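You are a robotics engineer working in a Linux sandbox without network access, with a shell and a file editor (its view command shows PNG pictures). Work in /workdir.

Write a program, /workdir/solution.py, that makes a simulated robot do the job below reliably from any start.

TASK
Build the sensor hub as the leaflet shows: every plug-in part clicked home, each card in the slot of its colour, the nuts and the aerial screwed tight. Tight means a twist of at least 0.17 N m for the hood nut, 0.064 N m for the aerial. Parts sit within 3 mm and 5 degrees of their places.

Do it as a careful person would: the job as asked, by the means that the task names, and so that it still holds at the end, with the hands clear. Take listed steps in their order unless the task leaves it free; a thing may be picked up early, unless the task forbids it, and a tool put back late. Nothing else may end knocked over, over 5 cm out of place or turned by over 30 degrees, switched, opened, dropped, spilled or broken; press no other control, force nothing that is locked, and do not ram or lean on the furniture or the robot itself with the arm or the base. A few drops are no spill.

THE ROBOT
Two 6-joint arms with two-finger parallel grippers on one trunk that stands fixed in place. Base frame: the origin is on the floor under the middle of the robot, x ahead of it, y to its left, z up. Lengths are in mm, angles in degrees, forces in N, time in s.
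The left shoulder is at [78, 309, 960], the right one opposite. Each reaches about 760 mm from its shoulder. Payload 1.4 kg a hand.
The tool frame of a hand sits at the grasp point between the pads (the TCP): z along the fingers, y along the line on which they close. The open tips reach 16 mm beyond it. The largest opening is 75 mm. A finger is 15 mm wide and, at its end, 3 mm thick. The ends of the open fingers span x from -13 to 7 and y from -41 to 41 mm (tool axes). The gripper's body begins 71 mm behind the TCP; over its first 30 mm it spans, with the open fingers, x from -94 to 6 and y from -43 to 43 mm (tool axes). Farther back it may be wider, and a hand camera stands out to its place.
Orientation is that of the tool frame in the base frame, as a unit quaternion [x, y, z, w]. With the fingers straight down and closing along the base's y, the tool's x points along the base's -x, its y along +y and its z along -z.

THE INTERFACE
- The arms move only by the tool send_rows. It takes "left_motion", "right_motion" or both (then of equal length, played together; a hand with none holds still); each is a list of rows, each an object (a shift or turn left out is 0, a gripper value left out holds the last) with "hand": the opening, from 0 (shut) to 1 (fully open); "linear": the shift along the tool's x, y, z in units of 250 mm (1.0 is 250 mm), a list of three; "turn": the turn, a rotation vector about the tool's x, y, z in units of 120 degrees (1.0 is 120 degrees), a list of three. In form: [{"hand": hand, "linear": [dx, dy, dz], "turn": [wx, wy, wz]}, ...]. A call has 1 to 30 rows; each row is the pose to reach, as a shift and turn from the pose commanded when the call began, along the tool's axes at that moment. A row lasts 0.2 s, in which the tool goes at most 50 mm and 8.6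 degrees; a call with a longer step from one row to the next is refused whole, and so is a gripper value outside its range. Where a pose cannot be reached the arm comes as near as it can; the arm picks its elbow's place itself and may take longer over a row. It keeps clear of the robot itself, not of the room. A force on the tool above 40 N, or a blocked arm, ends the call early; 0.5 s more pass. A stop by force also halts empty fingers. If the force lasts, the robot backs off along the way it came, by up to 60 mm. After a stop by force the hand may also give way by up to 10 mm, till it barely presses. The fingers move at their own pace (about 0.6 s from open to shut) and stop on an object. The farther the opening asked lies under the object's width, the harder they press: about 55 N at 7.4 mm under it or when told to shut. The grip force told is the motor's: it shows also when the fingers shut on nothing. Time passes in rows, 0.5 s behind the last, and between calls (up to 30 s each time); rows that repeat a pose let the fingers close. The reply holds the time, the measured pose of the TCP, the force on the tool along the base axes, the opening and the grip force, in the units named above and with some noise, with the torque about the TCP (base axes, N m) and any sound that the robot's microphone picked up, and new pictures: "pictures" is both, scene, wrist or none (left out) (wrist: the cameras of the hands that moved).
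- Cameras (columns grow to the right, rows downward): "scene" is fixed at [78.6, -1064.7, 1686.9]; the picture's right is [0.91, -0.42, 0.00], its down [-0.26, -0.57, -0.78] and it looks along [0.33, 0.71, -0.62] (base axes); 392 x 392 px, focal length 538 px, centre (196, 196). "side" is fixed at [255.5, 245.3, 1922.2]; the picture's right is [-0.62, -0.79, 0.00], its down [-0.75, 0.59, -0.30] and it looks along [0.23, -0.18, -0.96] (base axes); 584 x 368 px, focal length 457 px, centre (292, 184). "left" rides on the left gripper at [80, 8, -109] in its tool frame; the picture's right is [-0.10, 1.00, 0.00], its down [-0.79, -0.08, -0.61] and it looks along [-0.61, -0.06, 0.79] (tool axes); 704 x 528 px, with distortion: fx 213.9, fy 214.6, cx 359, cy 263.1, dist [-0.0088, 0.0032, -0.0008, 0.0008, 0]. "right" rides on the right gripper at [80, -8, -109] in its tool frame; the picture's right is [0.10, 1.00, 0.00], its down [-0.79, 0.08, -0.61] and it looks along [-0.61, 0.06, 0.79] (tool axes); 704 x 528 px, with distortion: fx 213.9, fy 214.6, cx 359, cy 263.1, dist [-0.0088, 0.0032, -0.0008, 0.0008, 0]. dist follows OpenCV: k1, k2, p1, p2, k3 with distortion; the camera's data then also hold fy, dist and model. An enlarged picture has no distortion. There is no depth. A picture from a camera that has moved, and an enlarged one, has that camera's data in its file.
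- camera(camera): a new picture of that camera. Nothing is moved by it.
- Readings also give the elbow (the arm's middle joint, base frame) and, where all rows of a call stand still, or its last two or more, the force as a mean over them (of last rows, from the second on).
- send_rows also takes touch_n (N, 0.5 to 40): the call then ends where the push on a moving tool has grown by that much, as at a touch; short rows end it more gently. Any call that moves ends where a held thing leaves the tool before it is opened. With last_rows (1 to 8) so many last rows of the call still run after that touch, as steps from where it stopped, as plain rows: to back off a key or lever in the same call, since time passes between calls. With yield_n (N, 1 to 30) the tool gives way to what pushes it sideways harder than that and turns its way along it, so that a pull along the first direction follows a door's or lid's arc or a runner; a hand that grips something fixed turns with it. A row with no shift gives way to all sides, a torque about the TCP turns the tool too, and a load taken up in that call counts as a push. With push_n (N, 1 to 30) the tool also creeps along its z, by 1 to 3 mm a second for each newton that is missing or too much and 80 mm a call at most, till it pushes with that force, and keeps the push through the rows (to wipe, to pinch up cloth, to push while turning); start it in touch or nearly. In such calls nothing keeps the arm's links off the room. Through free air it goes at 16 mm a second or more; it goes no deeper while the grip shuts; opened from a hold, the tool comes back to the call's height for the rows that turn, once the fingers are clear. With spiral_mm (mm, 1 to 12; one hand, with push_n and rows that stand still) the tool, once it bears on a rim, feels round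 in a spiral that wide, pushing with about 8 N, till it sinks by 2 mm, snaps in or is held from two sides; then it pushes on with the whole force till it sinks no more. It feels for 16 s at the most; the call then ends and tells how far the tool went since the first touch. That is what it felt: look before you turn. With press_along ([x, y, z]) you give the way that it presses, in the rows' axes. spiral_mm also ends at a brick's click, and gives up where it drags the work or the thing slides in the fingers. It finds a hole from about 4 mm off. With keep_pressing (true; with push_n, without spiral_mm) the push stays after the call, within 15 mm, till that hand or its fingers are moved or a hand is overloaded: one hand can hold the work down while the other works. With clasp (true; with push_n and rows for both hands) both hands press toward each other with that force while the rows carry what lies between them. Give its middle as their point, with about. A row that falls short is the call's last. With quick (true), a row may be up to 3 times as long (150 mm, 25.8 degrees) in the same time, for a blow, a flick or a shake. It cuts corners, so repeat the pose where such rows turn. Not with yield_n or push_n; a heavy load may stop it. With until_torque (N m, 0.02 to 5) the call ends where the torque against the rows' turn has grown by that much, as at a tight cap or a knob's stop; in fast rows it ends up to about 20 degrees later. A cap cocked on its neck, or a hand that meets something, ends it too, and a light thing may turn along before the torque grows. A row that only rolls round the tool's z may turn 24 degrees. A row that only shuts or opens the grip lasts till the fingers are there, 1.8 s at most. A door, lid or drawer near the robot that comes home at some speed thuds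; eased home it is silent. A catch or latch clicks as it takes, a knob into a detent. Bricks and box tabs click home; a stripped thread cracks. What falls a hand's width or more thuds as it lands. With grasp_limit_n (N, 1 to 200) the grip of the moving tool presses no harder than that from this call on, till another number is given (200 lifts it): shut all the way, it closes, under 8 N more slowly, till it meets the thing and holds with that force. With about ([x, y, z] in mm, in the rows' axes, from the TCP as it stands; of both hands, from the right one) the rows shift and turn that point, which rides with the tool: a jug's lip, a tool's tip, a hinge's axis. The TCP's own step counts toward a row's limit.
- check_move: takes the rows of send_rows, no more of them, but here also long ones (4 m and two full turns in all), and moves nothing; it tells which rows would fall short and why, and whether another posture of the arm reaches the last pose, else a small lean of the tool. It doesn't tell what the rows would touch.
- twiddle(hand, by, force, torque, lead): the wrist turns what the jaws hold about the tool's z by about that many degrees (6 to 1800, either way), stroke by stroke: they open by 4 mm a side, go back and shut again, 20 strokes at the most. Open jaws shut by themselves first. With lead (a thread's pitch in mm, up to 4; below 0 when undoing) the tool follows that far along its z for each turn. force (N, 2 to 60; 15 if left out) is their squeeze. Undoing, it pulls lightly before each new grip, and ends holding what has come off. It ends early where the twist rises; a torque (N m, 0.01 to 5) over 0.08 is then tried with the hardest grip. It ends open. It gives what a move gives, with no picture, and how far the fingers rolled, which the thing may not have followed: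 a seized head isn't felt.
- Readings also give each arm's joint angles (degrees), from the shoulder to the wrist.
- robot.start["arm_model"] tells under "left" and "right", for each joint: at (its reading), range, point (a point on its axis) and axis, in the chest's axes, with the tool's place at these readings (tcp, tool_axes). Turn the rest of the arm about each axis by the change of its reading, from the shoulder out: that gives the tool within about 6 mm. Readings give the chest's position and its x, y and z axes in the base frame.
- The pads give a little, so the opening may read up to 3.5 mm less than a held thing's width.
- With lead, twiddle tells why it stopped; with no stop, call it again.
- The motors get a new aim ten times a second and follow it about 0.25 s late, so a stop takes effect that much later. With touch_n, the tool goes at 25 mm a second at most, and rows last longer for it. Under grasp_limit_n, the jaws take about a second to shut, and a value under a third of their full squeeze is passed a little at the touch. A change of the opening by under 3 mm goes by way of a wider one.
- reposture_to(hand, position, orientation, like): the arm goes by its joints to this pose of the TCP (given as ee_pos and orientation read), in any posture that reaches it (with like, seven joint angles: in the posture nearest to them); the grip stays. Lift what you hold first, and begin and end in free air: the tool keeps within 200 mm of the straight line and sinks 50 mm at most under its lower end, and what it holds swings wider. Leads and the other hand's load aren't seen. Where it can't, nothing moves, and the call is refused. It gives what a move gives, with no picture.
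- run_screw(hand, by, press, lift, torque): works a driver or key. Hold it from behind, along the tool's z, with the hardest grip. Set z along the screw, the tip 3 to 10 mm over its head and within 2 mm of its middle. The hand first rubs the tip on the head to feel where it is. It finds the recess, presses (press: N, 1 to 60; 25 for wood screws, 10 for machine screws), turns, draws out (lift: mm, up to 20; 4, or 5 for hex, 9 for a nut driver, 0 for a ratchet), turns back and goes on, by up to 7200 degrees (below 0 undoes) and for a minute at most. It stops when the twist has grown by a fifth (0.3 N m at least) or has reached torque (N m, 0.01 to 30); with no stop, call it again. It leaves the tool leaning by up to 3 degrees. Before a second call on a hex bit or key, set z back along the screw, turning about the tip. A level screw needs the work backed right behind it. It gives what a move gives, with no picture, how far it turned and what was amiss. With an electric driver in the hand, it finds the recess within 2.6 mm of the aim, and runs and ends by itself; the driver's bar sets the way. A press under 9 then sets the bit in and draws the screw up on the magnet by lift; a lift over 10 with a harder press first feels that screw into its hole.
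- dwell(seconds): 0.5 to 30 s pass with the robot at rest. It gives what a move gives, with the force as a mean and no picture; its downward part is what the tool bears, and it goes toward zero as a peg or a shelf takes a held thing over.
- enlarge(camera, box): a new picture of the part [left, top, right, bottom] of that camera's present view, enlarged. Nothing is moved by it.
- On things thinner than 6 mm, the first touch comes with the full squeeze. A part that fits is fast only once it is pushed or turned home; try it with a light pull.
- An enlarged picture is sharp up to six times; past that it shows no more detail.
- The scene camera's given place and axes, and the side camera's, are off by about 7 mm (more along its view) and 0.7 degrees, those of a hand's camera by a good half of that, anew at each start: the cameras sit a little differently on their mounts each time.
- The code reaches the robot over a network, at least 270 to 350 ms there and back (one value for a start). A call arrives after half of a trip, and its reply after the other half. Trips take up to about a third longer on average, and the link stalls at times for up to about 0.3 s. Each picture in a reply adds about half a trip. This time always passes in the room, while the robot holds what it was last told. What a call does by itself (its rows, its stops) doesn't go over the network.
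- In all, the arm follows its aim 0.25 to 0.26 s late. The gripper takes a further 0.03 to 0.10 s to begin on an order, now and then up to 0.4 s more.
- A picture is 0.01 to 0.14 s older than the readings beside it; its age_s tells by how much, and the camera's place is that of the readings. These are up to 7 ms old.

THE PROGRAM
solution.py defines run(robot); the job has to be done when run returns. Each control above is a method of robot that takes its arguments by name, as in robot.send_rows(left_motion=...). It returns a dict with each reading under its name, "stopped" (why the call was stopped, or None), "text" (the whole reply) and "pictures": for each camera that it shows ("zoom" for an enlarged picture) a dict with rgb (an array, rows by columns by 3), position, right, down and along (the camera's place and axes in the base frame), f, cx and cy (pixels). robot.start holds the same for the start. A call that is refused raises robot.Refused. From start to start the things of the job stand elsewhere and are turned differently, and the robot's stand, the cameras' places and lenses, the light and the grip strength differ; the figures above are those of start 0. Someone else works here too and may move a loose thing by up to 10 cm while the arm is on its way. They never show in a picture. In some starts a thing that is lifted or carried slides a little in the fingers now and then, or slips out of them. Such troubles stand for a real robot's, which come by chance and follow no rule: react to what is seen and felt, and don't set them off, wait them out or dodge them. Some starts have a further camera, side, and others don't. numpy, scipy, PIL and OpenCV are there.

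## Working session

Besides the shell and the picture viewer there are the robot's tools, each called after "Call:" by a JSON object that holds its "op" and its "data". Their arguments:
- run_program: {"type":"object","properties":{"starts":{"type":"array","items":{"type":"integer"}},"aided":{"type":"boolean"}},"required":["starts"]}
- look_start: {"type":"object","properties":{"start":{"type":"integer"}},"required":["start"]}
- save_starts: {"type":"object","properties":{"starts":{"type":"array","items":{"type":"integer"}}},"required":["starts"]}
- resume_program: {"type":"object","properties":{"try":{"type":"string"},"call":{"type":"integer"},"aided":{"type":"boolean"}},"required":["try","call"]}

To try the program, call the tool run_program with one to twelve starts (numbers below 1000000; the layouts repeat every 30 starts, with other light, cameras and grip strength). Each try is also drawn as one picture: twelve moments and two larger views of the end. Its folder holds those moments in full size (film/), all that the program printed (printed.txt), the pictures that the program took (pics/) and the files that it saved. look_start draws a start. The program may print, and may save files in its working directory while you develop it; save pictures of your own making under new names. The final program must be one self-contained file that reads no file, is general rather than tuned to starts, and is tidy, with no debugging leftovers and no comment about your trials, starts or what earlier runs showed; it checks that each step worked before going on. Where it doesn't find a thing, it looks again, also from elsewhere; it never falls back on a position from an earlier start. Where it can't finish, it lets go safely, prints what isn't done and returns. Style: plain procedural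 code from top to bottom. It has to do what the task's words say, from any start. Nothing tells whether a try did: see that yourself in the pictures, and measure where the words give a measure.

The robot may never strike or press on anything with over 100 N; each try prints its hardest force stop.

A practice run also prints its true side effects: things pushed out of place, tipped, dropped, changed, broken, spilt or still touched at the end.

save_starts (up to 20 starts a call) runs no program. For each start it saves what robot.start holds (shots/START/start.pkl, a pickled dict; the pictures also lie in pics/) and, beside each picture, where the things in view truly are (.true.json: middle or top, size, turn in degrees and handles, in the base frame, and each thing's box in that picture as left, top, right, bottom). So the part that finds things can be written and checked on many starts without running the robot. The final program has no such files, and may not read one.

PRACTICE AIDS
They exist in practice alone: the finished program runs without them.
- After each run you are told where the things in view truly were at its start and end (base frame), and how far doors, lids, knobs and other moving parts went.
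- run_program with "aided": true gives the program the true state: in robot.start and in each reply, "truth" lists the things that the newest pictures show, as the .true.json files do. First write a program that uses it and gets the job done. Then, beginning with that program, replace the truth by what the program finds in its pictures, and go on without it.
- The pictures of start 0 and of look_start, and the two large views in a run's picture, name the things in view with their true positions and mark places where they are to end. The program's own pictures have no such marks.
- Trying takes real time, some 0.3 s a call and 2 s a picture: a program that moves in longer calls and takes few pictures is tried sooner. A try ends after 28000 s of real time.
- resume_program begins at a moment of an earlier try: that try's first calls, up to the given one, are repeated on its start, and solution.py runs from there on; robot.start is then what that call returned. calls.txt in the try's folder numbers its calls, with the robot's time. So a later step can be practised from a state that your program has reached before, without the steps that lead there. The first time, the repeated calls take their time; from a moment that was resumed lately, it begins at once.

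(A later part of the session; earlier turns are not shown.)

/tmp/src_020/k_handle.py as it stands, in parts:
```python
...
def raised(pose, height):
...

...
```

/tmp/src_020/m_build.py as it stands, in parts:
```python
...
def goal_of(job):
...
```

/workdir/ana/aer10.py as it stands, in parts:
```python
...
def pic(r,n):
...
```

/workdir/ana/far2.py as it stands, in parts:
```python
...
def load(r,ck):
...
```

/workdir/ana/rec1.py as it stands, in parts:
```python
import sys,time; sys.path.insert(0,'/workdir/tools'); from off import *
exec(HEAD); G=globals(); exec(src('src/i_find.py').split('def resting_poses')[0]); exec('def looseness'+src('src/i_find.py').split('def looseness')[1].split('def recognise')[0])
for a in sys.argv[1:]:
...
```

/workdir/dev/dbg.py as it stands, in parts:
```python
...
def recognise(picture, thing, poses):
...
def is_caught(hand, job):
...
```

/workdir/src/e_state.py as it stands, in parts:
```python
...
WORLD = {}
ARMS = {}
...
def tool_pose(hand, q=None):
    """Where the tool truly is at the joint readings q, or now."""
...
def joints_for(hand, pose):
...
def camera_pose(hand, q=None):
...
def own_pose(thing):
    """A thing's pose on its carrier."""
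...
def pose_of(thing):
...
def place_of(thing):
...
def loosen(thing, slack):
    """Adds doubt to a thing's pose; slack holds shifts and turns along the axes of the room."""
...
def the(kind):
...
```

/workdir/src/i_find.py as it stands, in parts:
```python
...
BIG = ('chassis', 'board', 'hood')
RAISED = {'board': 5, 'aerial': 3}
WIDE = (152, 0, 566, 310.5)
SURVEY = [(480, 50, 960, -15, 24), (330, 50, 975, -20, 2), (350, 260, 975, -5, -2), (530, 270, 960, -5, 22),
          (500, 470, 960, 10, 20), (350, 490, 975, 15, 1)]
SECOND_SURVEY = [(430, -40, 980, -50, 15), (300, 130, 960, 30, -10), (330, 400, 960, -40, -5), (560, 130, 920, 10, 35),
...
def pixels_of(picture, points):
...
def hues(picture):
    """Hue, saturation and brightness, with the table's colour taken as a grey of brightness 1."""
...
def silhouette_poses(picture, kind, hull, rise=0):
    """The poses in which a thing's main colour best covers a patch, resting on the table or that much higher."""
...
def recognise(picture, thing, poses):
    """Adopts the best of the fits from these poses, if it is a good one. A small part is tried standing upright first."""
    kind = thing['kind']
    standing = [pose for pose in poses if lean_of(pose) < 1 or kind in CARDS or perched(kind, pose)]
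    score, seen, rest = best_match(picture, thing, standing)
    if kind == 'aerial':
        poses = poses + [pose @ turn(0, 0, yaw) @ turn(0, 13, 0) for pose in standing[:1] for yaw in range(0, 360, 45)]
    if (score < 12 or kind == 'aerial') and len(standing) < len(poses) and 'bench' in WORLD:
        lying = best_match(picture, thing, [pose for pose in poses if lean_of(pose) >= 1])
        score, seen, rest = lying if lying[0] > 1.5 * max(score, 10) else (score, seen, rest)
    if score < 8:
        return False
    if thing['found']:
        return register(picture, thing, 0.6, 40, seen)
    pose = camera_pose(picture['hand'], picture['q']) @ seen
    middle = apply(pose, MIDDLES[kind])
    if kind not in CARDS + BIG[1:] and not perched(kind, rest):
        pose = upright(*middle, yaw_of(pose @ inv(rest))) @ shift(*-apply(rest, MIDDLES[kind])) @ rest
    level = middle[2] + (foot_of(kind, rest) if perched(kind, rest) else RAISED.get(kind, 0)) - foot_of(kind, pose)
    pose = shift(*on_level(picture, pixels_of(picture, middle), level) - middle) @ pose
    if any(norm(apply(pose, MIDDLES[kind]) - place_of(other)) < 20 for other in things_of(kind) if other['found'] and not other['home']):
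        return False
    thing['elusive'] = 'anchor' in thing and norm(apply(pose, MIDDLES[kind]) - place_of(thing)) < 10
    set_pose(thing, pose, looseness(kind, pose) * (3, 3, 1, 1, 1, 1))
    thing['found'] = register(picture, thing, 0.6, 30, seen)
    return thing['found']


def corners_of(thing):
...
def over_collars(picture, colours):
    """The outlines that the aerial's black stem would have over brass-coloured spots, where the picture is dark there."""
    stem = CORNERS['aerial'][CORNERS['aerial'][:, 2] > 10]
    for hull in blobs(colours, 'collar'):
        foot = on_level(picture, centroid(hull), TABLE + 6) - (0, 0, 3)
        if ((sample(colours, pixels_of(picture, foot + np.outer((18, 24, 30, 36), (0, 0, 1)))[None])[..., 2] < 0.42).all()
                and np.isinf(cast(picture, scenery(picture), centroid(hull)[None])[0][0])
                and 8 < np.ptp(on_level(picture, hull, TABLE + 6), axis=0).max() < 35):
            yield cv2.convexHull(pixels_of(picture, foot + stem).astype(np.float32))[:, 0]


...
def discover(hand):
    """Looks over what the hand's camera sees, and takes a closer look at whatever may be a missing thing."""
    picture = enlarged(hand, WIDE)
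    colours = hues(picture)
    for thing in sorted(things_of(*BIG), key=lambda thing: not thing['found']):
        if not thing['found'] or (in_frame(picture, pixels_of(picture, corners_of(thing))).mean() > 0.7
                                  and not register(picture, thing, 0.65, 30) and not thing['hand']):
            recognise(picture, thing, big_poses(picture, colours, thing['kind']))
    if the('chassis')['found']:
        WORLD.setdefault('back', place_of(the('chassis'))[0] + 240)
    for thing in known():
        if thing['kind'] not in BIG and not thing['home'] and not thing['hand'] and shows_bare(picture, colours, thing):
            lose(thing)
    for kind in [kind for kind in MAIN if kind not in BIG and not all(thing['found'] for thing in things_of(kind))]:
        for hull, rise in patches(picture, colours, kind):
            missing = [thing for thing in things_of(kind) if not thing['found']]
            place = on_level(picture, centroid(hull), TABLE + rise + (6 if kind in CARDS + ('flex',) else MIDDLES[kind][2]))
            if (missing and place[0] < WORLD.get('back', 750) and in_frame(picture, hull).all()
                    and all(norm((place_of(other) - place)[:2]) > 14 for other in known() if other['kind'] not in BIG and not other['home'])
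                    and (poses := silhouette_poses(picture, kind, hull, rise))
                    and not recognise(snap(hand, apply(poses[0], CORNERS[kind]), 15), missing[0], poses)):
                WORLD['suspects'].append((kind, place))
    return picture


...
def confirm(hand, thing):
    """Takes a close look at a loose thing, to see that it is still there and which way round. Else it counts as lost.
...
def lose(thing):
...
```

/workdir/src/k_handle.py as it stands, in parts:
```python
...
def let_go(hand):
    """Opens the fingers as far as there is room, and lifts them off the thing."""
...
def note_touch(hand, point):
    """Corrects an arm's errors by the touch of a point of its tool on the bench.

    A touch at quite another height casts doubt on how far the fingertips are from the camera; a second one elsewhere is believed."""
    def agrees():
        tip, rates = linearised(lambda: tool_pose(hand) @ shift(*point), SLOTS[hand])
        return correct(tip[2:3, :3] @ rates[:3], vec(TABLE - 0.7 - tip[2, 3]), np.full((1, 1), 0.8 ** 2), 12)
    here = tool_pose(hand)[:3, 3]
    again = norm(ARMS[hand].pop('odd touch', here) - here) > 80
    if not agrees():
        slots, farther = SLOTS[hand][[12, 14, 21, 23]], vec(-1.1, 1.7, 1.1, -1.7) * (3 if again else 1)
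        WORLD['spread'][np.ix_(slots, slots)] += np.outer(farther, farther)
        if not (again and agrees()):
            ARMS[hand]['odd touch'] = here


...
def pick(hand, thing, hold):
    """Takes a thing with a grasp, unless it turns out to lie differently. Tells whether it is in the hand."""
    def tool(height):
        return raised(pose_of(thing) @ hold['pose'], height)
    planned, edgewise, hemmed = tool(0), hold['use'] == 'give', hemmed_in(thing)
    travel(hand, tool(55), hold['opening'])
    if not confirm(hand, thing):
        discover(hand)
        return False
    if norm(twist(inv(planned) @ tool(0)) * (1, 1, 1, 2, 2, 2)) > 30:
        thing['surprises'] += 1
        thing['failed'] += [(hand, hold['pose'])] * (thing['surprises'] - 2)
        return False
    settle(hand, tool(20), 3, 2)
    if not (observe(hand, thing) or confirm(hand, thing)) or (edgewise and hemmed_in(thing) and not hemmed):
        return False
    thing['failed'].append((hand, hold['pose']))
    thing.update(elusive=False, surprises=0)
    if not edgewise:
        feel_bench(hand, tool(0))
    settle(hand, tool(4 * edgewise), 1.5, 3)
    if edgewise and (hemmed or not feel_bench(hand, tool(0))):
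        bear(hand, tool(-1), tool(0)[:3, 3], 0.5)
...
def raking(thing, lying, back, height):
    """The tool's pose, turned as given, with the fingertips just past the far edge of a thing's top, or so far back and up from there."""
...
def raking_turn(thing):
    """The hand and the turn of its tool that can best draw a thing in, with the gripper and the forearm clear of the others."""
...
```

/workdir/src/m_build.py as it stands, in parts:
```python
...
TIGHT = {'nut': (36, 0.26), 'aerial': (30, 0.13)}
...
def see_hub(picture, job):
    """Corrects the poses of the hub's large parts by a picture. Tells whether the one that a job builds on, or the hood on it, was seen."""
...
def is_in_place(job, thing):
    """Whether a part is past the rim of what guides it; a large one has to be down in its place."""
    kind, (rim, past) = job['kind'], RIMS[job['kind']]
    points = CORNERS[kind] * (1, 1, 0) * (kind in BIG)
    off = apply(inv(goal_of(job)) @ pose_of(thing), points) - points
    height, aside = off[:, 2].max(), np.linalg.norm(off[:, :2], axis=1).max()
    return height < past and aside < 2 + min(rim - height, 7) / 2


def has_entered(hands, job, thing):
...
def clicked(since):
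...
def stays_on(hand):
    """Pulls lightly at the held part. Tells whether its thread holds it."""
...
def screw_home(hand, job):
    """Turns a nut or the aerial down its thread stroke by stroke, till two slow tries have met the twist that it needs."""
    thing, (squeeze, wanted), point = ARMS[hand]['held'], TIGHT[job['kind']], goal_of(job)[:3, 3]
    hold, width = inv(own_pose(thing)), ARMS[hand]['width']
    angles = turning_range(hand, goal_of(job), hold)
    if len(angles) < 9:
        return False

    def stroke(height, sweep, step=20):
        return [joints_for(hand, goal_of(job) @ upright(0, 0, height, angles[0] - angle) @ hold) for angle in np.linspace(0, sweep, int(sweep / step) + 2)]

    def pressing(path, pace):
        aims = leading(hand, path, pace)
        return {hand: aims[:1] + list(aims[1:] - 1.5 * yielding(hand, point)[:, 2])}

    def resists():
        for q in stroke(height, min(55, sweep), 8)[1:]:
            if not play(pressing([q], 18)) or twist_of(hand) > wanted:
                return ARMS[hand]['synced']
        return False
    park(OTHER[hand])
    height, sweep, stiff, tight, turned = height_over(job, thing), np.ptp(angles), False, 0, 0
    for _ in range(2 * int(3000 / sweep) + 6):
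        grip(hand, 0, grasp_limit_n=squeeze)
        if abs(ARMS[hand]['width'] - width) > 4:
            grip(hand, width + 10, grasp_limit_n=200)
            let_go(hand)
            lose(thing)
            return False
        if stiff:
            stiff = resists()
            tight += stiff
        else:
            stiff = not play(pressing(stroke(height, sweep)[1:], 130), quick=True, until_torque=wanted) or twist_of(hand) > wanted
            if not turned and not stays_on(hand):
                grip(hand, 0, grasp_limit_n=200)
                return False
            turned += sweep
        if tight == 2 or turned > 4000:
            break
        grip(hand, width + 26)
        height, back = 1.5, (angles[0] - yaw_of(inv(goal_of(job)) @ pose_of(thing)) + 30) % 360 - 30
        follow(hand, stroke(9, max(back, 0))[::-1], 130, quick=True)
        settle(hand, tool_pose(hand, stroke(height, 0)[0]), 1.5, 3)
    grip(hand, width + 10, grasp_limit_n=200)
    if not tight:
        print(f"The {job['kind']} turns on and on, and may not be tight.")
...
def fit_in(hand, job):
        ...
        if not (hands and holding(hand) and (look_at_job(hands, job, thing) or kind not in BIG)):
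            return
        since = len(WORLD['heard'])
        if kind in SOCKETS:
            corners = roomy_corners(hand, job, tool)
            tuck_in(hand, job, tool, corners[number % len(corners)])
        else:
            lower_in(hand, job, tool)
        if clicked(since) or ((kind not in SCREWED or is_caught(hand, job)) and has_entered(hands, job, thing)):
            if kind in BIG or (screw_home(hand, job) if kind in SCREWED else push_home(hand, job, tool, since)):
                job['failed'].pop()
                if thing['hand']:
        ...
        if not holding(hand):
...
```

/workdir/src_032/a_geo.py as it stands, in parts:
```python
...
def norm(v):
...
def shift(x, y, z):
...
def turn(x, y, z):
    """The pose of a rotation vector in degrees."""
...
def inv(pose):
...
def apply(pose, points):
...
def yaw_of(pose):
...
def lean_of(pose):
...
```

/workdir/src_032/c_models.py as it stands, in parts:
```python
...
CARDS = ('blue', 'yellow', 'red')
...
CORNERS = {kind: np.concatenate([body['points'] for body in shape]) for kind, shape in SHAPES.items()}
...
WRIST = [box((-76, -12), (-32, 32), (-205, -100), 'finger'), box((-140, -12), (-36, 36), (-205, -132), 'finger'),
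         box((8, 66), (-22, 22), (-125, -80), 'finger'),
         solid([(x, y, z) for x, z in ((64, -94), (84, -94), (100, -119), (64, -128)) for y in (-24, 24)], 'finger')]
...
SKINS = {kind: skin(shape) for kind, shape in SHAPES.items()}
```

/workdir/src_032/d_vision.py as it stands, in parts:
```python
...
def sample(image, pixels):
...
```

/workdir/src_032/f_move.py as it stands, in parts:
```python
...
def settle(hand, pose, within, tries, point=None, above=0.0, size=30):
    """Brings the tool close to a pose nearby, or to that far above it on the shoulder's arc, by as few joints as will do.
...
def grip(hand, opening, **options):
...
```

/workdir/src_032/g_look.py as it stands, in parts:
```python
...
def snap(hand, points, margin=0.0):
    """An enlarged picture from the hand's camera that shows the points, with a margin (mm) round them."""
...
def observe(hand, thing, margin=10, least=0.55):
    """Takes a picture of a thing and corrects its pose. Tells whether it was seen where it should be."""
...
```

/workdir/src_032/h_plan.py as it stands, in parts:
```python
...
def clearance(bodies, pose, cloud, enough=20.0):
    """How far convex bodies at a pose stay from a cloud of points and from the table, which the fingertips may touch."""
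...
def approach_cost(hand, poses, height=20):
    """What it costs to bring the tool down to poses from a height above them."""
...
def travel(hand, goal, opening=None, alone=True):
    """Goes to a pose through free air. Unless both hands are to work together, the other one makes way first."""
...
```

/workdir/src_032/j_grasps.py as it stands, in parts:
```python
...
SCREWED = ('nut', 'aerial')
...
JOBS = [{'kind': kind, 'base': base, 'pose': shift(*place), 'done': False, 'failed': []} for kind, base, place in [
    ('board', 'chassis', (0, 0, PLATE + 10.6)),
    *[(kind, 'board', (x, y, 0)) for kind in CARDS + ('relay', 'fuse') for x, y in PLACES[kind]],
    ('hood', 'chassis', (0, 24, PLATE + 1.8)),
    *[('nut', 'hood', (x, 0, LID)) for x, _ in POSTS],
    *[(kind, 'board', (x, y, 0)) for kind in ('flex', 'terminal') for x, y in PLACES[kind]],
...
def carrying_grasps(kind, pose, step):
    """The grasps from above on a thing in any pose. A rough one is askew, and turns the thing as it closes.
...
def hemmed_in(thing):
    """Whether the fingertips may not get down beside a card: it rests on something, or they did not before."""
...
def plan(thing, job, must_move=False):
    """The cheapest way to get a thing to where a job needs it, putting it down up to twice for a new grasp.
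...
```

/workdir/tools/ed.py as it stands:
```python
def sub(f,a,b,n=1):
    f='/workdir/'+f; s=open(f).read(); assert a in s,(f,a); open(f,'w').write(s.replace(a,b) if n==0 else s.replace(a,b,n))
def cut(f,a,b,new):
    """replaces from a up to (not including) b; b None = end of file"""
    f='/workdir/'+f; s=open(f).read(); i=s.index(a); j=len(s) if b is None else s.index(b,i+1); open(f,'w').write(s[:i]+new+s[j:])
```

View /workdir/v/a.png

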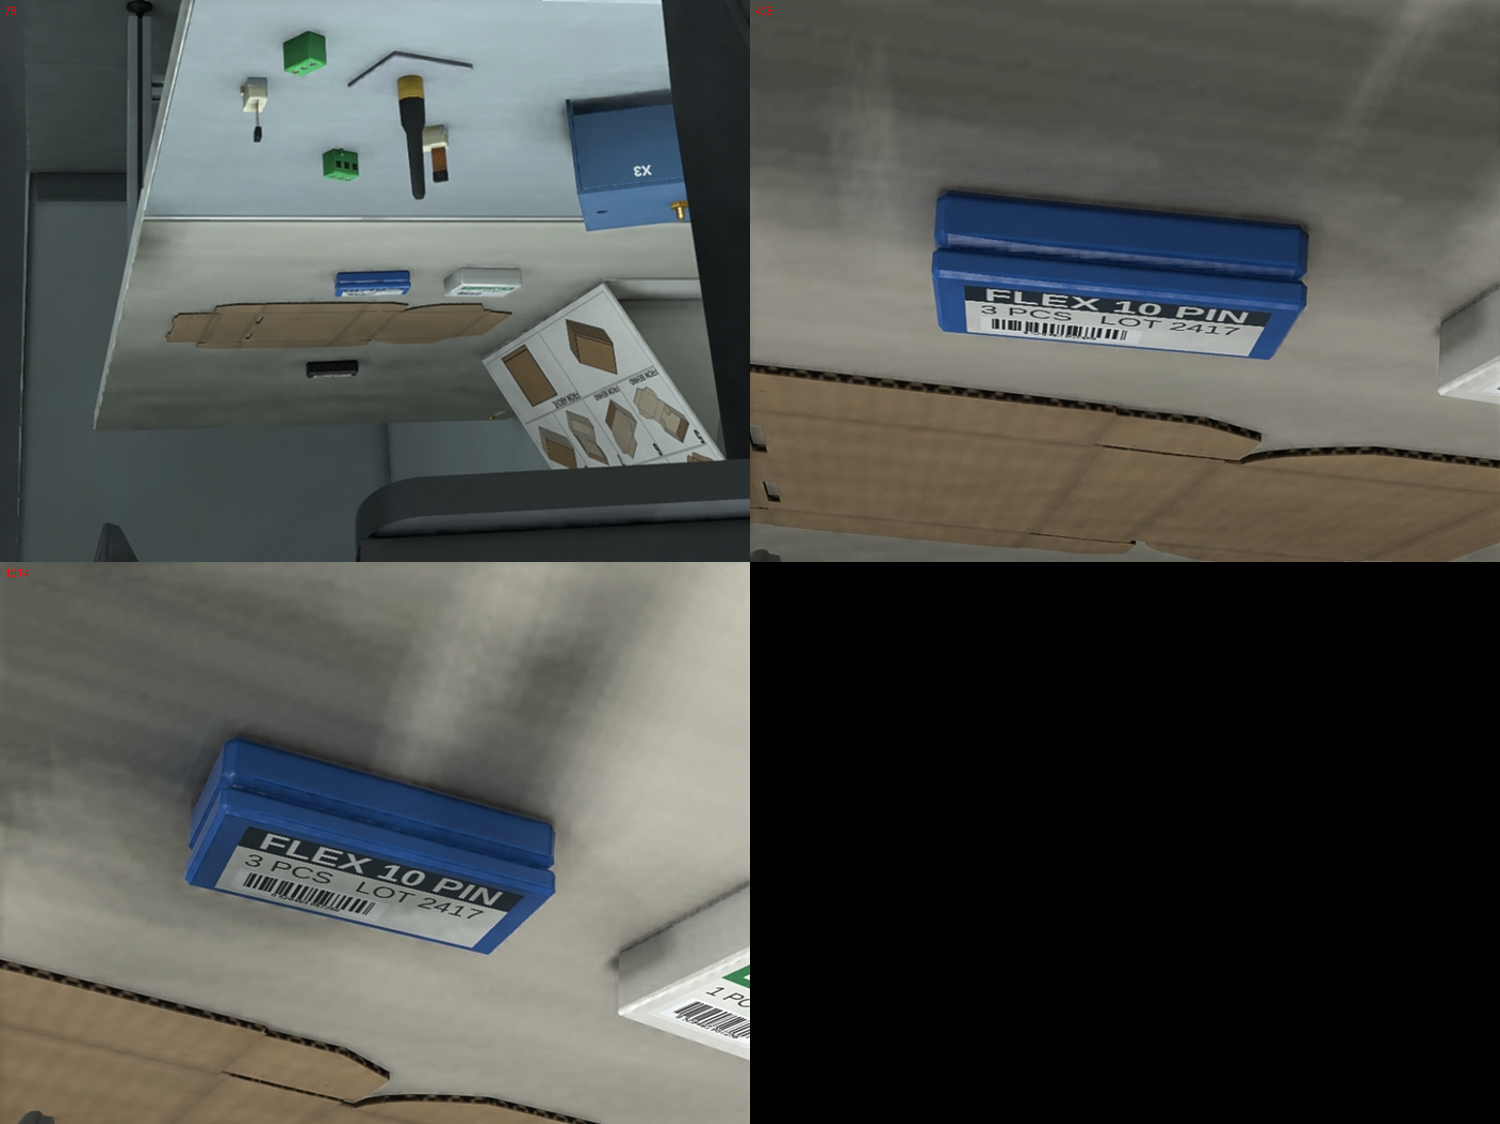

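View /workdir/runs/033_start441/film.png

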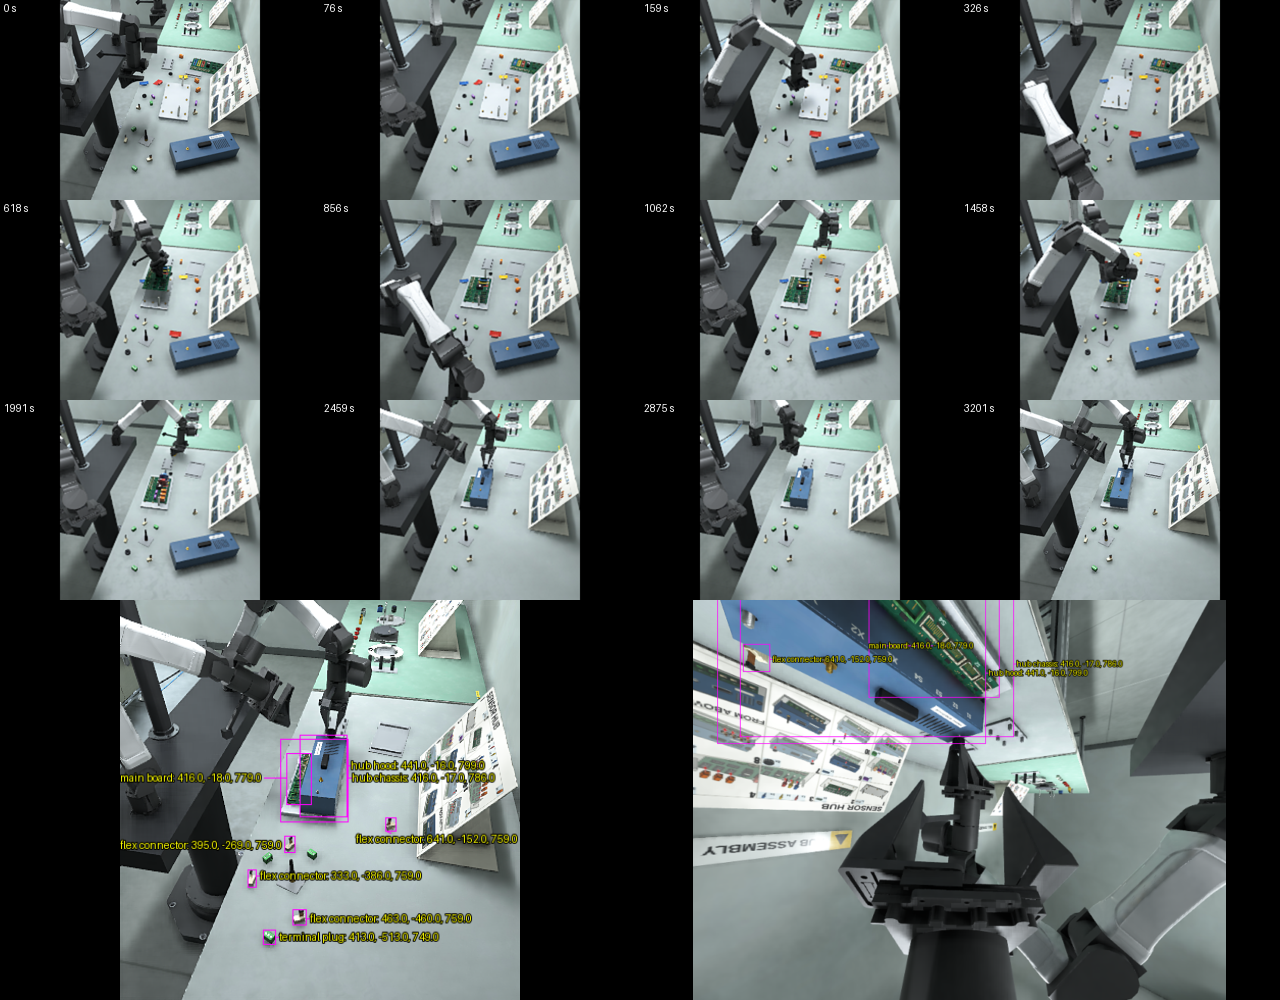

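```bash
cd /workdir; cp -r src src_033; cat > /tmp/e1.py <<'E'
exec(open('tools/ed.py').read())
# cards
sub('src/m_build.py',"    return height < past and aside < 2 + min(rim - height, 7) / 2\n","    return height < past and aside < (2.8 if kind in CARDS else 2 + min(rim - height, 7) / 2)\n")
# own bench
sub('src/i_find.py',"WIDE = (152","# The bench reaches this far to each side; what lies beyond belongs to the neighbours.\nBENCH_SIDE = 690\nWIDE = (152")
sub('src/i_find.py',"place[0] < WORLD.get('back', 750) and in_frame","place[0] < WORLD.get('back', 750) and abs(place[1]) < BENCH_SIDE and in_frame")
# aerial
sub('src/i_find.py',"RAISED = {'board': 5, 'aerial': 3}\n","RAISED = {'board': 5, 'aerial': 3}\n# The aerial stands loosely on a peg, and may lean any way.\nLEANS = [turn(0, 0, yaw) @ turn(0, lean, 0) for lean, step in ((13, 45), (26, 24)) for yaw in range(0, 360, step)]\n")
sub('src/i_find.py',"[pose @ turn(0, 0, yaw) @ turn(0, 13, 0) for pose in standing[:1] for yaw in range(0, 360, 45)]","[pose @ lean for pose in standing[:1] for lean in LEANS]")
sub('src/i_find.py','''    stem = CORNERS['aerial'][CORNERS['aerial'][:, 2] > 10]
''','''    stem = CORNERS['aerial'][CORNERS['aerial'][:, 2] > 10]
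    axes = np.array([np.outer((18, 24, 30, 36), lean[:3, 2]) for lean in [np.eye(4)] + LEANS])
''')
sub('src/i_find.py',"if ((sample(colours, pixels_of(picture, foot + np.outer((18, 24, 30, 36), (0, 0, 1)))[None])[..., 2] < 0.42).all()","if ((sample(colours, pixels_of(picture, foot + axes))[..., 2] < 0.42).all(1).any()")
sub('src/k_handle.py','''    """Takes a thing with a grasp, unless it turns out to lie differently. Tells whether it is in the hand."""
    def tool(height):
        return raised(pose_of(thing) @ hold['pose'], height)
    planned, edgewise, hemmed = tool(0), hold['use'] == 'give', hemmed_in(thing)
    travel(hand, tool(55), hold['opening'])
''','''    """Takes a thing with a grasp, unless it turns out to lie differently. Tells whether it is in the hand.

    The fingers come down along a standing aerial from over its tip. A large thing is not measured from as low as its top."""
    def tool(height):
        return (pose_of(thing) @ shift(0, 0, height) if tall else raised(pose_of(thing), height)) @ hold['pose']
    tall = thing['kind'] == 'aerial' and lean_of(pose_of(thing)) < 45
    planned, edgewise, hemmed = tool(0), hold['use'] == 'give', hemmed_in(thing)
    travel(hand, tool(90 if tall else 55), hold['opening'])
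''')
sub('src/k_handle.py','''    settle(hand, tool(20), 3, 2)
    if not (observe(hand, thing) or confirm(hand, thing)) or''','''    for height in (80, 20) if tall else (20,):
        settle(hand, tool(height), 3, 2)
    grazing = thing['kind'] in BIG and camera_pose(hand)[2, 3] < corners_of(thing)[:, 2].max()
    if not (grazing or observe(hand, thing) or confirm(hand, thing)) or''')
# touches
sub('src/k_handle.py',"a second one elsewhere is believed.\"\"\"","a second one elsewhere, or a third, is believed.\"\"\"")
sub('src/k_handle.py','''    here = tool_pose(hand)[:3, 3]
    again = norm(ARMS[hand].pop('odd touch', here) - here) > 80
''','''    odd = ARMS[hand].pop('odd touches', []) + [tool_pose(hand)[:3, 3]]
    again = len(odd) > 2 or norm(odd[0] - odd[-1]) > 50
''')
sub('src/k_handle.py',"ARMS[hand]['odd touch'] = here","ARMS[hand]['odd touches'] = odd")
# screwing
sub('src/m_build.py','''till two slow tries have met the twist that it needs."""
    thing, (squeeze, wanted), point = ARMS[hand]['held'], TIGHT[job['kind']], goal_of(job)[:3, 3]
    hold, width = inv(own_pose(thing)), ARMS[hand]['width']
''','''till two slow tries have met the twist that it needs.

    Fingers that slide off it as they shut try again, a little to the other side."""
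    thing, (squeeze, wanted), point = ARMS[hand]['held'], TIGHT[job['kind']], goal_of(job)[:3, 3]
    hold, width, slips = inv(own_pose(thing)), ARMS[hand]['gripped'], []
''')
sub('src/m_build.py','''    for _ in range(2 * int(3000 / sweep) + 6):
        grip(hand, 0, grasp_limit_n=squeeze)
        if abs(ARMS[hand]['width'] - width) > 4:
            grip(hand, width + 10, grasp_limit_n=200)
            let_go(hand)
            lose(thing)
            return False
        if stiff:
''','''    for _ in range(2 * int(3000 / sweep) + 10):
        before = tool_pose(hand)
        grip(hand, 0, grasp_limit_n=squeeze)
        slips = slips + [(inv(before) @ tool_pose(hand))[0, 3]] if abs(ARMS[hand]['width'] - width) > 4 else []
        if len(slips) > 3:
            grip(hand, width + 10, grasp_limit_n=200)
            let_go(hand)
            lose(thing)
            return False
        if slips:
            hold = ARMS[hand]['hold']['pose'] @ shift(-np.clip(slips, -2, 2).sum(), 0, 0)
            loosen(the('chassis'), (2, 2, 0, 0, 0, 1))
            see_hub(snap(hand, point, 60), job)
        elif stiff:
''')
sub('src/m_build.py','''        if clicked(since) or ((kind not in SCREWED or is_caught(hand, job)) and has_entered(hands, job, thing)):
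''','''        entered = clicked(since) or ((kind not in SCREWED or is_caught(hand, job)) and has_entered(hands, job, thing))
        # A part that the fingers have lost at its stud may well stand on it.
        if entered or (kind in SCREWED and ARMS[hand]['width'] < 3):
''')
E
python3 /tmp/e1.py; grep -n "odd touch\|note_touch" dev/dbg.py; sed -n 1,161p src/f_move.py
```

```text
# ---------------------------------------------------------------- moving the arms

# In degrees of command: each joint's friction, and how unevenly it slips.
FRICTION = vec(0.25, 0.23, 0.46, 0.55, 0.42, 0.42)
JERK = vec(0.09, 0.15, 0.28, 0.26, 0.11, 0.11)
JOINT_SETS = np.array(list(itertools.product((0, 1), repeat=6))[1:])
SHOULDER = np.eye(6)[1]
WEIGHTS = {'board': 1.6, 'hood': 2.6}


def levers(hand, point, q=None):
    """How a point that rides with the tool shifts and turns for a degree of each joint."""
    q = ARMS[hand]['q'] if q is None else q
    local = inv(tool_pose(hand, q)) @ shift(*point)
    return np.array([twist(shift(*-point) @ tool_pose(hand, q + 0.01 * e) @ local) for e in np.eye(6)]) * 100


def yielding(hand, point, q=None):
    """How far the command has to lead the joints for each newton and newton metre that the tool exerts at a point."""
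    return np.degrees(levers(hand, point, q) * np.repeat((0.18 / np.pi, 1), 3) / STIFFNESS[:, None])


def stretch(hand, q):
    """How far out from the shoulder the wrist is, in metres. The shoulder's friction and sag grow with that."""
    return norm(apply(chain(hand, q), vec(-44, 0, -186))[:2]) / 1000


def resting(hand, q=None):
    """The command under which an arm stays at the joint readings q, or where it is, with its load."""
    q, thing = ARMS[hand]['q'] if q is None else q, ARMS[hand]['held']
    aim = q + SHOULDER * (0.13 - 0.55 * stretch(hand, q))
    if thing is not None and thing['kind'] in WEIGHTS:
        aim += WEIGHTS[thing['kind']] * yielding(hand, (tool_pose(hand, q) @ own_pose(thing))[:3, 3], q)[:, 2]
    return aim


def sync(hand):
    """Gives the arm an absolute command, so that the command that later rows start from is known."""
    arm = ARMS[hand]
    arm['aim'] = np.clip(resting(hand), LOWEST + 1, HIGHEST - 1)
    pose, arm['synced'] = shoulder(hand) @ chain(hand, arm['aim']), True
    try:
        call('reposture_to', hand=hand, position=pose[:3, 3].tolist(), like=np.insert(arm['aim'], 2, 0).tolist(),
             orientation=Rotation.from_matrix(pose[:3, :3]).as_quat().tolist())
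    except WORLD['robot'].Refused:
        arm['aim'] = arm['q']


def aim_of(hand):
    if not ARMS[hand]['synced']:
        sync(hand)
    return ARMS[hand]['aim']


def paced(hand, aims, pace):
    """Joint commands, one a row, that pass through the aims at no more than pace (mm a row)."""
    rows = []
    for a, b in zip(aims, aims[1:]):
        poses = np.array([chain(hand, q) for q in np.linspace(a, b, 7)])
        steps = twist(inv(poses[:-1]) @ poses[1:])
        length = 6 * max(np.linalg.norm(steps[:, :3], axis=1).max(), 5.5 * np.linalg.norm(steps[:, 3:], axis=1).max())
        rows += list(np.linspace(a, b, int(length / pace) + 2)[1:])
    return rows


def play(rows, opening=None, **options):
    """Runs each hand's command through its list of joint aims, one a row. Tells whether nothing stopped it."""
    pace = 130 if options.get('quick') else 46
    rows = {hand: paced(hand, [aim_of(hand), *np.clip(aims, LOWEST - 1, HIGHEST + 1)], pace) for hand, aims in rows.items()}
    count = max(map(len, rows.values()))
    for begun in range(0, count, 30):
        motions = {}
        for hand, aims in rows.items():
            part = [aims[min(i, len(aims) - 1)] for i in range(begun, min(count, begun + 30))]
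            steps = twist(inv(chain(hand, ARMS[hand]['aim'])) @ np.array([chain(hand, q) for q in part]))
            motions[hand + '_motion'] = [{'linear': (s[:3] / 250).tolist(), 'turn': (s[3:] / 120).tolist()} for s in steps]
            if opening is not None:
                motions[hand + '_motion'][0]['hand'] = float(np.clip(opening / 75, 0, 1))
            ARMS[hand]['aim'] = part[-1]
        call('send_rows', **motions, **options)
        if not all(ARMS[hand]['synced'] for hand in rows):
            return False
    return True


def leading(hand, path, pace):
    """Joint commands for a path of joint readings. They first take up each joint's friction, and then lead it by that."""
    arm = ARMS[hand]
    aim_of(hand)
    steps = np.diff([arm['q'], *path], axis=0)
    ways = np.sign(steps) * (np.abs(steps) > 0.02)
    friction = FRICTION + SHOULDER * 1.55 * stretch(hand, path[-1])
    leads = resting(hand, path[-1]) - path[-1] + ways * (friction + np.maximum(0, ways * arm['stuck']))
    arm['stuck'] = np.clip(arm['stuck'] + 0.15 * ways[-1], -0.5, 0.5)
    return [arm['q'] + leads[0]] + paced(hand, [arm['q'] + leads[0], *(path + leads)], pace)


def follow(hand, path, pace=42, **options):
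    """Takes a hand along a path of joint readings through free air. Tells whether it got there."""
    arm = ARMS[hand]
    play({hand: leading(hand, path, pace)}, **options)
    arm['synced'] &= np.abs(arm['aim'] - resting(hand)).max() < 5
    return arm['synced']


def line(hand, *poses, step=25):
    """Joint readings along straight lines from the tool's present pose through the poses."""
    path, here = [], tool_pose(hand)
    for pose in poses:
        change = twist(inv(here) @ pose)
        count = int(max(norm(change[:3]), 4 * norm(change[3:])) / step) + 1
        path += [joints_for(hand, here @ from_twist(change * (i + 1) / count)) for i in range(count)]
        here = pose
    return path


def slide(hand, *poses, pace=25, **options):
    return follow(hand, line(hand, *poses), pace, **options)


def miss_of(hand, pose, point):
    """How far off the pose the tool is: sideways at the point, in height, and in angle."""
    error = tool_pose(hand) @ inv(pose)
    off = apply(error, point) - point
    return norm(off[:2]), off[2], norm(rotvec(error))


def settle(hand, pose, within, tries, point=None, above=0.0, size=30):
    """Brings the tool close to a pose nearby, or to that far above it on the shoulder's arc, by as few joints as will do.

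    The miss is reckoned at a point of a thing of that size, and counts less along the arc."""
    miss = np.inf
    for _ in range(tries):
        rates = levers(hand, pose[:3, 3] if point is None else point)
        change = joints_for(hand, pose) - ARMS[hand]['q'] + SHOULDER * above / rates[1, 2]
        rates[:, :2] -= np.outer(rates[:, 2], np.clip(rates[1, :2] / rates[1, 2], -1, 1))
        rates *= 1, 1, 0.4, 0.3 + size / 250, 0.3 + size / 250, size / 57
        before, miss = miss, norm(change @ rates)
        if miss < within or miss > max(4, 0.85 * before):
            break
        if miss > 7:
            slide(hand, tool_pose(hand, ARMS[hand]['q'] + change), pace=15)
            continue
        steps = np.array([change @ rates @ np.linalg.pinv(rates * used[:, None]) for used in JOINT_SETS])
        misses = (((steps - change) @ rates) ** 2).sum(1) + JOINT_SETS @ (JERK ** 2 * (rates ** 2).sum(1))
        follow(hand, [ARMS[hand]['q'] + steps[np.argmin(misses)]], 6)


def bear(hand, pose, point, force, arc=0.0):
    """Goes down to a pose and bears on whatever holds the tool back with up to that force.

    It goes the first bit of the way by the shoulder alone, whose arc is truer than a line of all joints."""
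    q, rates = ARMS[hand]['q'], levers(hand, point)
    aims = leading(hand, [q - SHOULDER * arc / rates[1, 2]] * (arc > 0) + [joints_for(hand, pose)], 4)
    return play({hand: aims + paced(hand, [aims[-1], aims[-1] - force * yielding(hand, point)[:, 2]], 5)})


def grip(hand, opening, **options):
    return call('send_rows', **{hand + '_motion': [{'hand': float(np.clip(opening / 75, 0, 1))}]}, **options)
```

```bash
cd /workdir; for s in 432 434 435 436 438 440 442; do python3 tools/ev.py 033_$s | grep "start\|!\|lose\|<force\|<blo" | cut -c1-420; done
```

```text
033_start432 surveyed@50 relay:rf0 > relay:lf0 > flex:lf0 > terminal:rf20 > terminal:lf0 > nut:rf0 > DRAG [435.1 -20.5]  board✓ 
  [196] t327 BLUE blue:lf52 <force@202> E P 
  [224] t378 YELLOW yellow:lg1 H e!262[-2. -0.1 19.6 E P 
  [276] t462 RED red:lc57 lose(red)@279!281 red:lr57(w0.1/33.6)!289 red:lr57 lose(red)@291!293 red:lr57 > lose(red)@306 red:lg0 H e!344[-1.3 1. 18.6 E P  relay✓  relay✓  relay✓ 
  [418] t718 FUSE fuse:rf0 e!437[-5.2 -3.6 4.4 P  fuse✓ 
033_start434 surveyed@62 yellow:lg2 > relay:lf0 > fuse:lf0 > flex:rf0 > flex:rf0 > flex:rf0 > terminal:rf20 > terminal:lf0 > terminal:lf0 > nut:rr0 > DRAG [416.6 26.6] 
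  [287] t516 BLUE blue:lf49 lose(blue)@290!292 blue:lf60 E P 
  [578] t1092 NUT nut:rr55 lose(nut)@581!584 nut:rr48 > nut:lf0 {tug3.1h6.0} E {rise0.9} <left@686> S 
  [855] t1695 FLEX flex:rr57 > lose(flex)@868 flex:rf10 > flex:rf0 E P  terminal✓  terminal✓  terminal✓ 
  [979] t1960 AERIAL aerial:rf4 {tug3.8h8.5} e!1005[-0.7 0.1 7.9 {tug3.7h7.4} e!1019[-1.3 -0.7 8.1 {tug4.2h2.0} E {rise0.4} <tq@1047> <tq@1064> <tq@1081> <tq@1098> <tq@1126> <tq@1143> S
033_start435 surveyed@50 relay:lf0 > relay:lf0 > fuse:rf0 > nut:rf0 > DRAG [411.7 -0.8] 
  [351] t618 RELAY relay:lf20 e!369[1.8 1.6 6.8 0.4 E P  fuse✓  fuse✓  hood✓ 
  [714] t1368 FLEX flex:rr36 > lose(flex)@728 flex:rf0 e!748[-1.4 1.5 9.4 e!758[-1.7 2. 5.3 P 
  [769] t1485 FLEX flex:lr43 > lose(flex)@783 flex:lf10 P  terminal✓  terminal✓  terminal✓ 
  [859] t1671 AERIAL aerial:rf0 {tug2.9h8.4} e!885[-1.1 1.7 8. {tug4.2h2.2} E {rise0.7} S
033_start436 surveyed@50 flex:rf0 > terminal:rf0 > nut:rr0 > DRAG [435.2 -12.4]  board✓ 
  [142] t216 BLUE blue:lg10!148 blue:lf45 lose(blue)@150!151 blue:lg1 H E P 
  [194] t304 YELLOW yellow:lg0!199 yellow:lc0 > yellow:lg1 H E P 
  [359] t603 RELAY relay:lf28 <force@377> E P  fuse✓  fuse✓  hood✓ 
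  [457] t789 NUT nut:rr0 > nut:lf0 lose(nut)@482!482 nut:lf0 {tug4.3h6.0} E {rise0.3} <left@563> S 
  [844] t1567 AERIAL aerial:rf0 {tug4.8h8.6} e!871[-2.4 -0.4 8.4 {tug4.3h3.5} E {rise0.6} S
033_start438 surveyed@50 relay:lf0 > flex:rf0 > flex:rf10 > flex:lf0 > nut:lf0 > DRAG [421.8 4.8] 
  [151] t247 BOARD board:lr57 > lose(board)@165 board:lf43 E 
  [265] t456 RED red:lc0!273 red:lc0 > red:lg1 H e!325[-4.6 2. 15. E P 
  [339] t586 RELAY relay:lf36 lose(relay)@342!343 relay:lf36 E P  relay✓  relay✓ 
  [514] t910 NUT nut:lf0 {tug3.6h3.7} e!542[0.9 -0.4 17. {tug5.0h19.8} e!553[2. -0.3 8.5 {tug4.5h6.5} E {rise0.8} <tq@604> <tq@629> S 
  [660] t1191 NUT nut:rr52 lose(nut)@667!667 nut:rr52 > lose(nut)@686 nut:rf0 {tug3.6h5.6} E {rise0.4} <left@765> S  flex✓  flex✓  flex✓  flex✓  terminal✓ 
  [915] t1698 TERMINAL terminal:rr59 > lose(terminal)@928 terminal:rf0 P 
033_start440 surveyed@50 blue:lg1 > relay:rf0 > flex:rf0 > terminal:rf0 > nut:lf0 > DRAG [413. 0.8] 
  [576] t1086 NUT nut:rf0 {tug4.1h5.6} e!603[1.4 2.4 8.2 {tug5.9h12.8} e!617[-2. -0.2 12.4 {tug3.8h11.6} e!637[-0.5 0.4 12.7 {tug3.4h12.5} e!651[0.7 1.2 14.1 {tug2.4h12.7} e!671[0.8 1.5 14. {tug4.0h12.1} e!685[-0.8 0.5 11.6 > nut:rf0 {tug3.8h5.6} E {rise1.1} <left@776> S  flex✓  flex✓ 
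  [933] t1792 TERMINAL terminal:rf20 > terminal:rf0 e!965[-1.8 -2.1 6.2 E P 
033_start442 surveyed@52 yellow:lg1 > fuse:rf0 > DRAG [432.8 18.2] 
  [105] t157 BOARD board:lf21 e!131[1.9 2.5 6.9 0.5 E 
  [144] t223 BLUE blue:lg14 lose(blue)@150!150 blue:lg15(w10.1/56.0)!165 blue:lc0 > blue:rg1 H E P 
```

```bash
cd /workdir; export OMP_NUM_THREADS=1 OPENBLAS_NUM_THREADS=1; cat > /tmp/e2.py <<'E'
exec(open('tools/ed.py').read())
sub('src/m_build.py','''            if not turned and not stays_on(hand):
                grip(hand, 0, grasp_limit_n=200)
                return False
            turned += sweep
''','''            if ARMS[hand]['width'] > 3:
                if not turned and not stays_on(hand):
                    grip(hand, 0, grasp_limit_n=200)
                    return False
                turned += sweep
''')
E
python3 /tmp/e2.py; grep -n "^CORNERS\|^MIDDLES" src/c_models.py; sed -n 110,116p src/c_models.py; cat > ana/far8.py <<'E'
exec(open('/workdir/ana/far2.py').read().split("if __name__")[0])
for r,ck in (('033_439','j12'),('033_439','end'),('031_114','end')):
    try: load(r,ck)
    except Exception as e: print(r,e); continue
    th=the('hood'); th['found']=True; print(r,place_of(th),yaw_of(pose_of(th)))
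    h,l=raking_turn(th); print(h, None if l is None else (l[:3,2],joints_for(h,raking(th,l,0,0))))
    g=carrying_grasps('hood',pose_of(th),15); T=pose_of(th)@np.array([e['pose'] for e in g]); q=joints_for('right',T); rc=approach_cost('right',T)
    cl=apply(pose_of(th),SKINS['hood'])
    for i in np.argsort(rc)[:8]:
        if np.isfinite(rc[i]): print('  ',g[i]['use'],g[i]['family'],round(g[i]['width']),q[i],round(rc[i],1),'gaps',[round(float(clearance([b],T[i],cl,60)),1) for b in WRIST])
E
python3 ana/far8.py
```

```text
133:CORNERS = {kind: np.concatenate([body['points'] for body in shape]) for kind, shape in SHAPES.items()}
134:MIDDLES = {kind: (points.min(0) + points.max(0)) / 2 for kind, points in CORNERS.items()}
def hood_shape():
    return [box((-138, 138), (-46.8, 46.8), (11.5, LID), 'hood', 0.5), box((-137, 137), (44, 46.85), (0, LID - 3), 'hood', 0.5),
            *[box(span(x, 3), (-46.9, 46.9), (0, LID - 3), 'hood', 0.5) for x in (-136.55, 136.55)],
            box(span(0, 54), span(0, 16.6), (LID, LID + 15.5), 'black', 1.5), box(span(-70, 67), span(-30, 14.3), (LID, LID + 0.05), 'white'),
            rod(75, 0, (LID, LID + 3), 12, 'gold', 6, phase=0.5), rod(75, 0, (LID + 3, LID + 10), 5, 'gold', 8),
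            *[rod(x, 0, (LID, LID + 0.05), 5.2, 'black') for x, _ in POSTS]]

033_439 [ 796.2 -470.4  783.2] -33.998196726486434
None None
   rough 78 32 [-11.3  82.3  40.3 -20.8  96.7   1.7] 2.4 gaps [38.6, 44.4, -21.7, -13.3]
   rough 78 44 [-15.5  82.9  38.9 -19.9  77.9  -2.4] 3.0 gaps [38.6, 44.5, -10.8, -4.7]
   rough 74 32 [-11.3  83.8  33.3 -11.3  96.5   2.2] 6.6 gaps [43.1, 60.0, -20.5, -13.5]
033_439 [ 794.5 -471.8  781.9] -33.95237687875913
None None
   rough 78 32 [-11.5  82.   41.1 -21.3  96.4   1.6] 2.1 gaps [38.2, 44.0, -21.8, -13.2]
   rough 78 44 [-15.7  82.7  39.6 -20.3  77.7  -2.5] 2.7 gaps [38.6, 44.3, -10.7, -4.4]
   rough 74 32 [-11.5  83.3  34.5 -12.   96.3   2.1] 5.7 gaps [42.7, 60.0, -20.4, -13.5]
   rough 74 44 [-15.5  84.2  32.5 -10.7  78.   -3.2] 7.2 gaps [43.0, 60.0, -10.7, -2.6]
031_114 [ 819.1 -425.6  781.4] 130.79759109008026
None None
```

```bash
cd /workdir; export OMP_NUM_THREADS=1 OPENBLAS_NUM_THREADS=1; cat > ana/aer11.py <<'E'
exec(open('/workdir/ana/aer10.py').read().split("if __name__=='__main__':\n    load('033")[0])
import time
for n in (1127,1129,1131):
    load('033_433','j18'); A=the('aerial'); A['found']=False
    p=pic('033_433',n); c=hues(p)
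    for h in over_collars(p,c):
        ps=silhouette_poses(p,'aerial',h,0); t=time.time()
        z=pic('033_433',1126) if n==1127 else p
        print(n,len(ps),recognise(z,A,ps),pose_of(A)[:3,3],lean_of(pose_of(A)),round(time.time()-t,1))
        if A['found']:
            r=plan(A,JOBS[-1]); print('  plan',r[0],r[1],r[2] and r[2]['use'],r[3] is None)
E
python3 ana/aer11.py; cat mk.sh; cat dev/t15.py; (time ./mk.sh 2 3 5 7 11 13) 2>&1 | tail -12 | cut -c1-200
```

```text
1127 3 True [ 547.4 -473.8  746.9] 27.267022673028062 0.5
  plan 2.058876936881342 right fit True
1131 3 True [ 544.9 -468.6  739.5] 28.914317237383298 0.3
  plan 2.058876936881342 right fit True
#!/bin/bash
# mk.sh [layouts...] : mock on layouts
cd /workdir; export OMP_NUM_THREADS=1 OPENBLAS_NUM_THREADS=1
S=(024_60 025_181 025_212 025_183 025_214 025_245 023_126 023_127 025_218 025_249 025_190 025_221 025_252 023_73 024_74 025_195 025_256 023_77 024_168 024_169)
L="$@"; [ -z "$L" ] && L=$(seq 0 19); mkdir -p /tmp/mk
for l in $L; do echo "$l ${S[$l]}"; done | xargs -P2 -L1 bash -c 'python3 ana/mock.py $MF $1 > /tmp/mk/$0.txt 2>&1'
for l in $L; do echo -n "L$l "; tail -n ${T:-1} /tmp/mk/$l.txt | sed -E 's/terminal/T/g; s/relay/R/g; s/flex/X/g; s/fuse/U/g; s/0[0-9]+_start//; s/ calls [0-9]+ pics [0-9]+//' ; done
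def main(robot):
    DBG['cap'] = 3200
    begin(robot); log(os.getcwd()); attempt(prepare); checkpoint('survey')
    attempt(place_chassis); checkpoint('placed')
    do_jobs()
L2 212 cpu 33 time 1663 R:rf10/28 > X:rf0/12 > X:rf0/12 > X:lf0/12 > T:rf0/14 > T:rf0/14 > nut:lf0/24 > DRAG[580.  88.]-91>[420. -20.]-90(0.0) board:lf42/22 blue:lc10/33 > blue:lg0/56 H28/12 yellow:lg
L3 183 cpu 41 time 1800 R:rf0/15 > U:lf0/10 > X:rf0/12 > T:lf0/14 > nut:rf0/24 > DRAG[540.  -8.]-89>[412.   0.]-90(0.0) board:lc59/40 > board:lf7/39 blue:lr10/19 > blue:lg0/56 H36/12 yellow:lg19/56 H3
L5 245 cpu 40 time 1747 R:rf0/15 > R:lf0/28 > T:rf0/14 > nut:lf0/24 > nut:lf0/24 > DRAG[521.  96.]-90>[412.   0.]-90(0.0) U:lf36/10 > board:lf27/39 > board:lf20/39 blue:lc10/32 > blue:lg0/56 H28/12 ye
L7 127 cpu 39 time 1668 X:rf0/12 > T:lf0/14 > DRAG[480.  42.]-90>[404.  20.]-90(0.1) nut:lr36/24 > board:lf27/39 > board:lf0/39 blue:lg3/56 H36/12 yellow:lg2/56 H28/32 red:lc20/33 > red:lg0/56 H20/12 
L11 221 cpu 34 time 1673 R:rf0/15 > X:rf0/24 > nut:rf0/24 > DRAG[523.  -8.]-90>[420. -20.]-90(0.0) board:lf20/39 blue:lg1/56 H28/12 yellow:lg10/56 H20/12 red:lg1/56 H20/12 R:rf0/28 R:lf28/15 R:lf0/28 
L13 73 cpu 33 time 1731 red:lg1/56 > R:lf28/15 > R:rf10/15 > U:rf0/26 > nut:rf0/24 > nut:rf0/24 > DRAG[550. -91.]-87>[420. -20.]-90(0.0) red:lg0/56 > R:lf0/15 > board:lf37/22 > board:lf10/22 blue:lf27

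real	1m53.912s
user	3m39.566s
sys	0m0.812s
```

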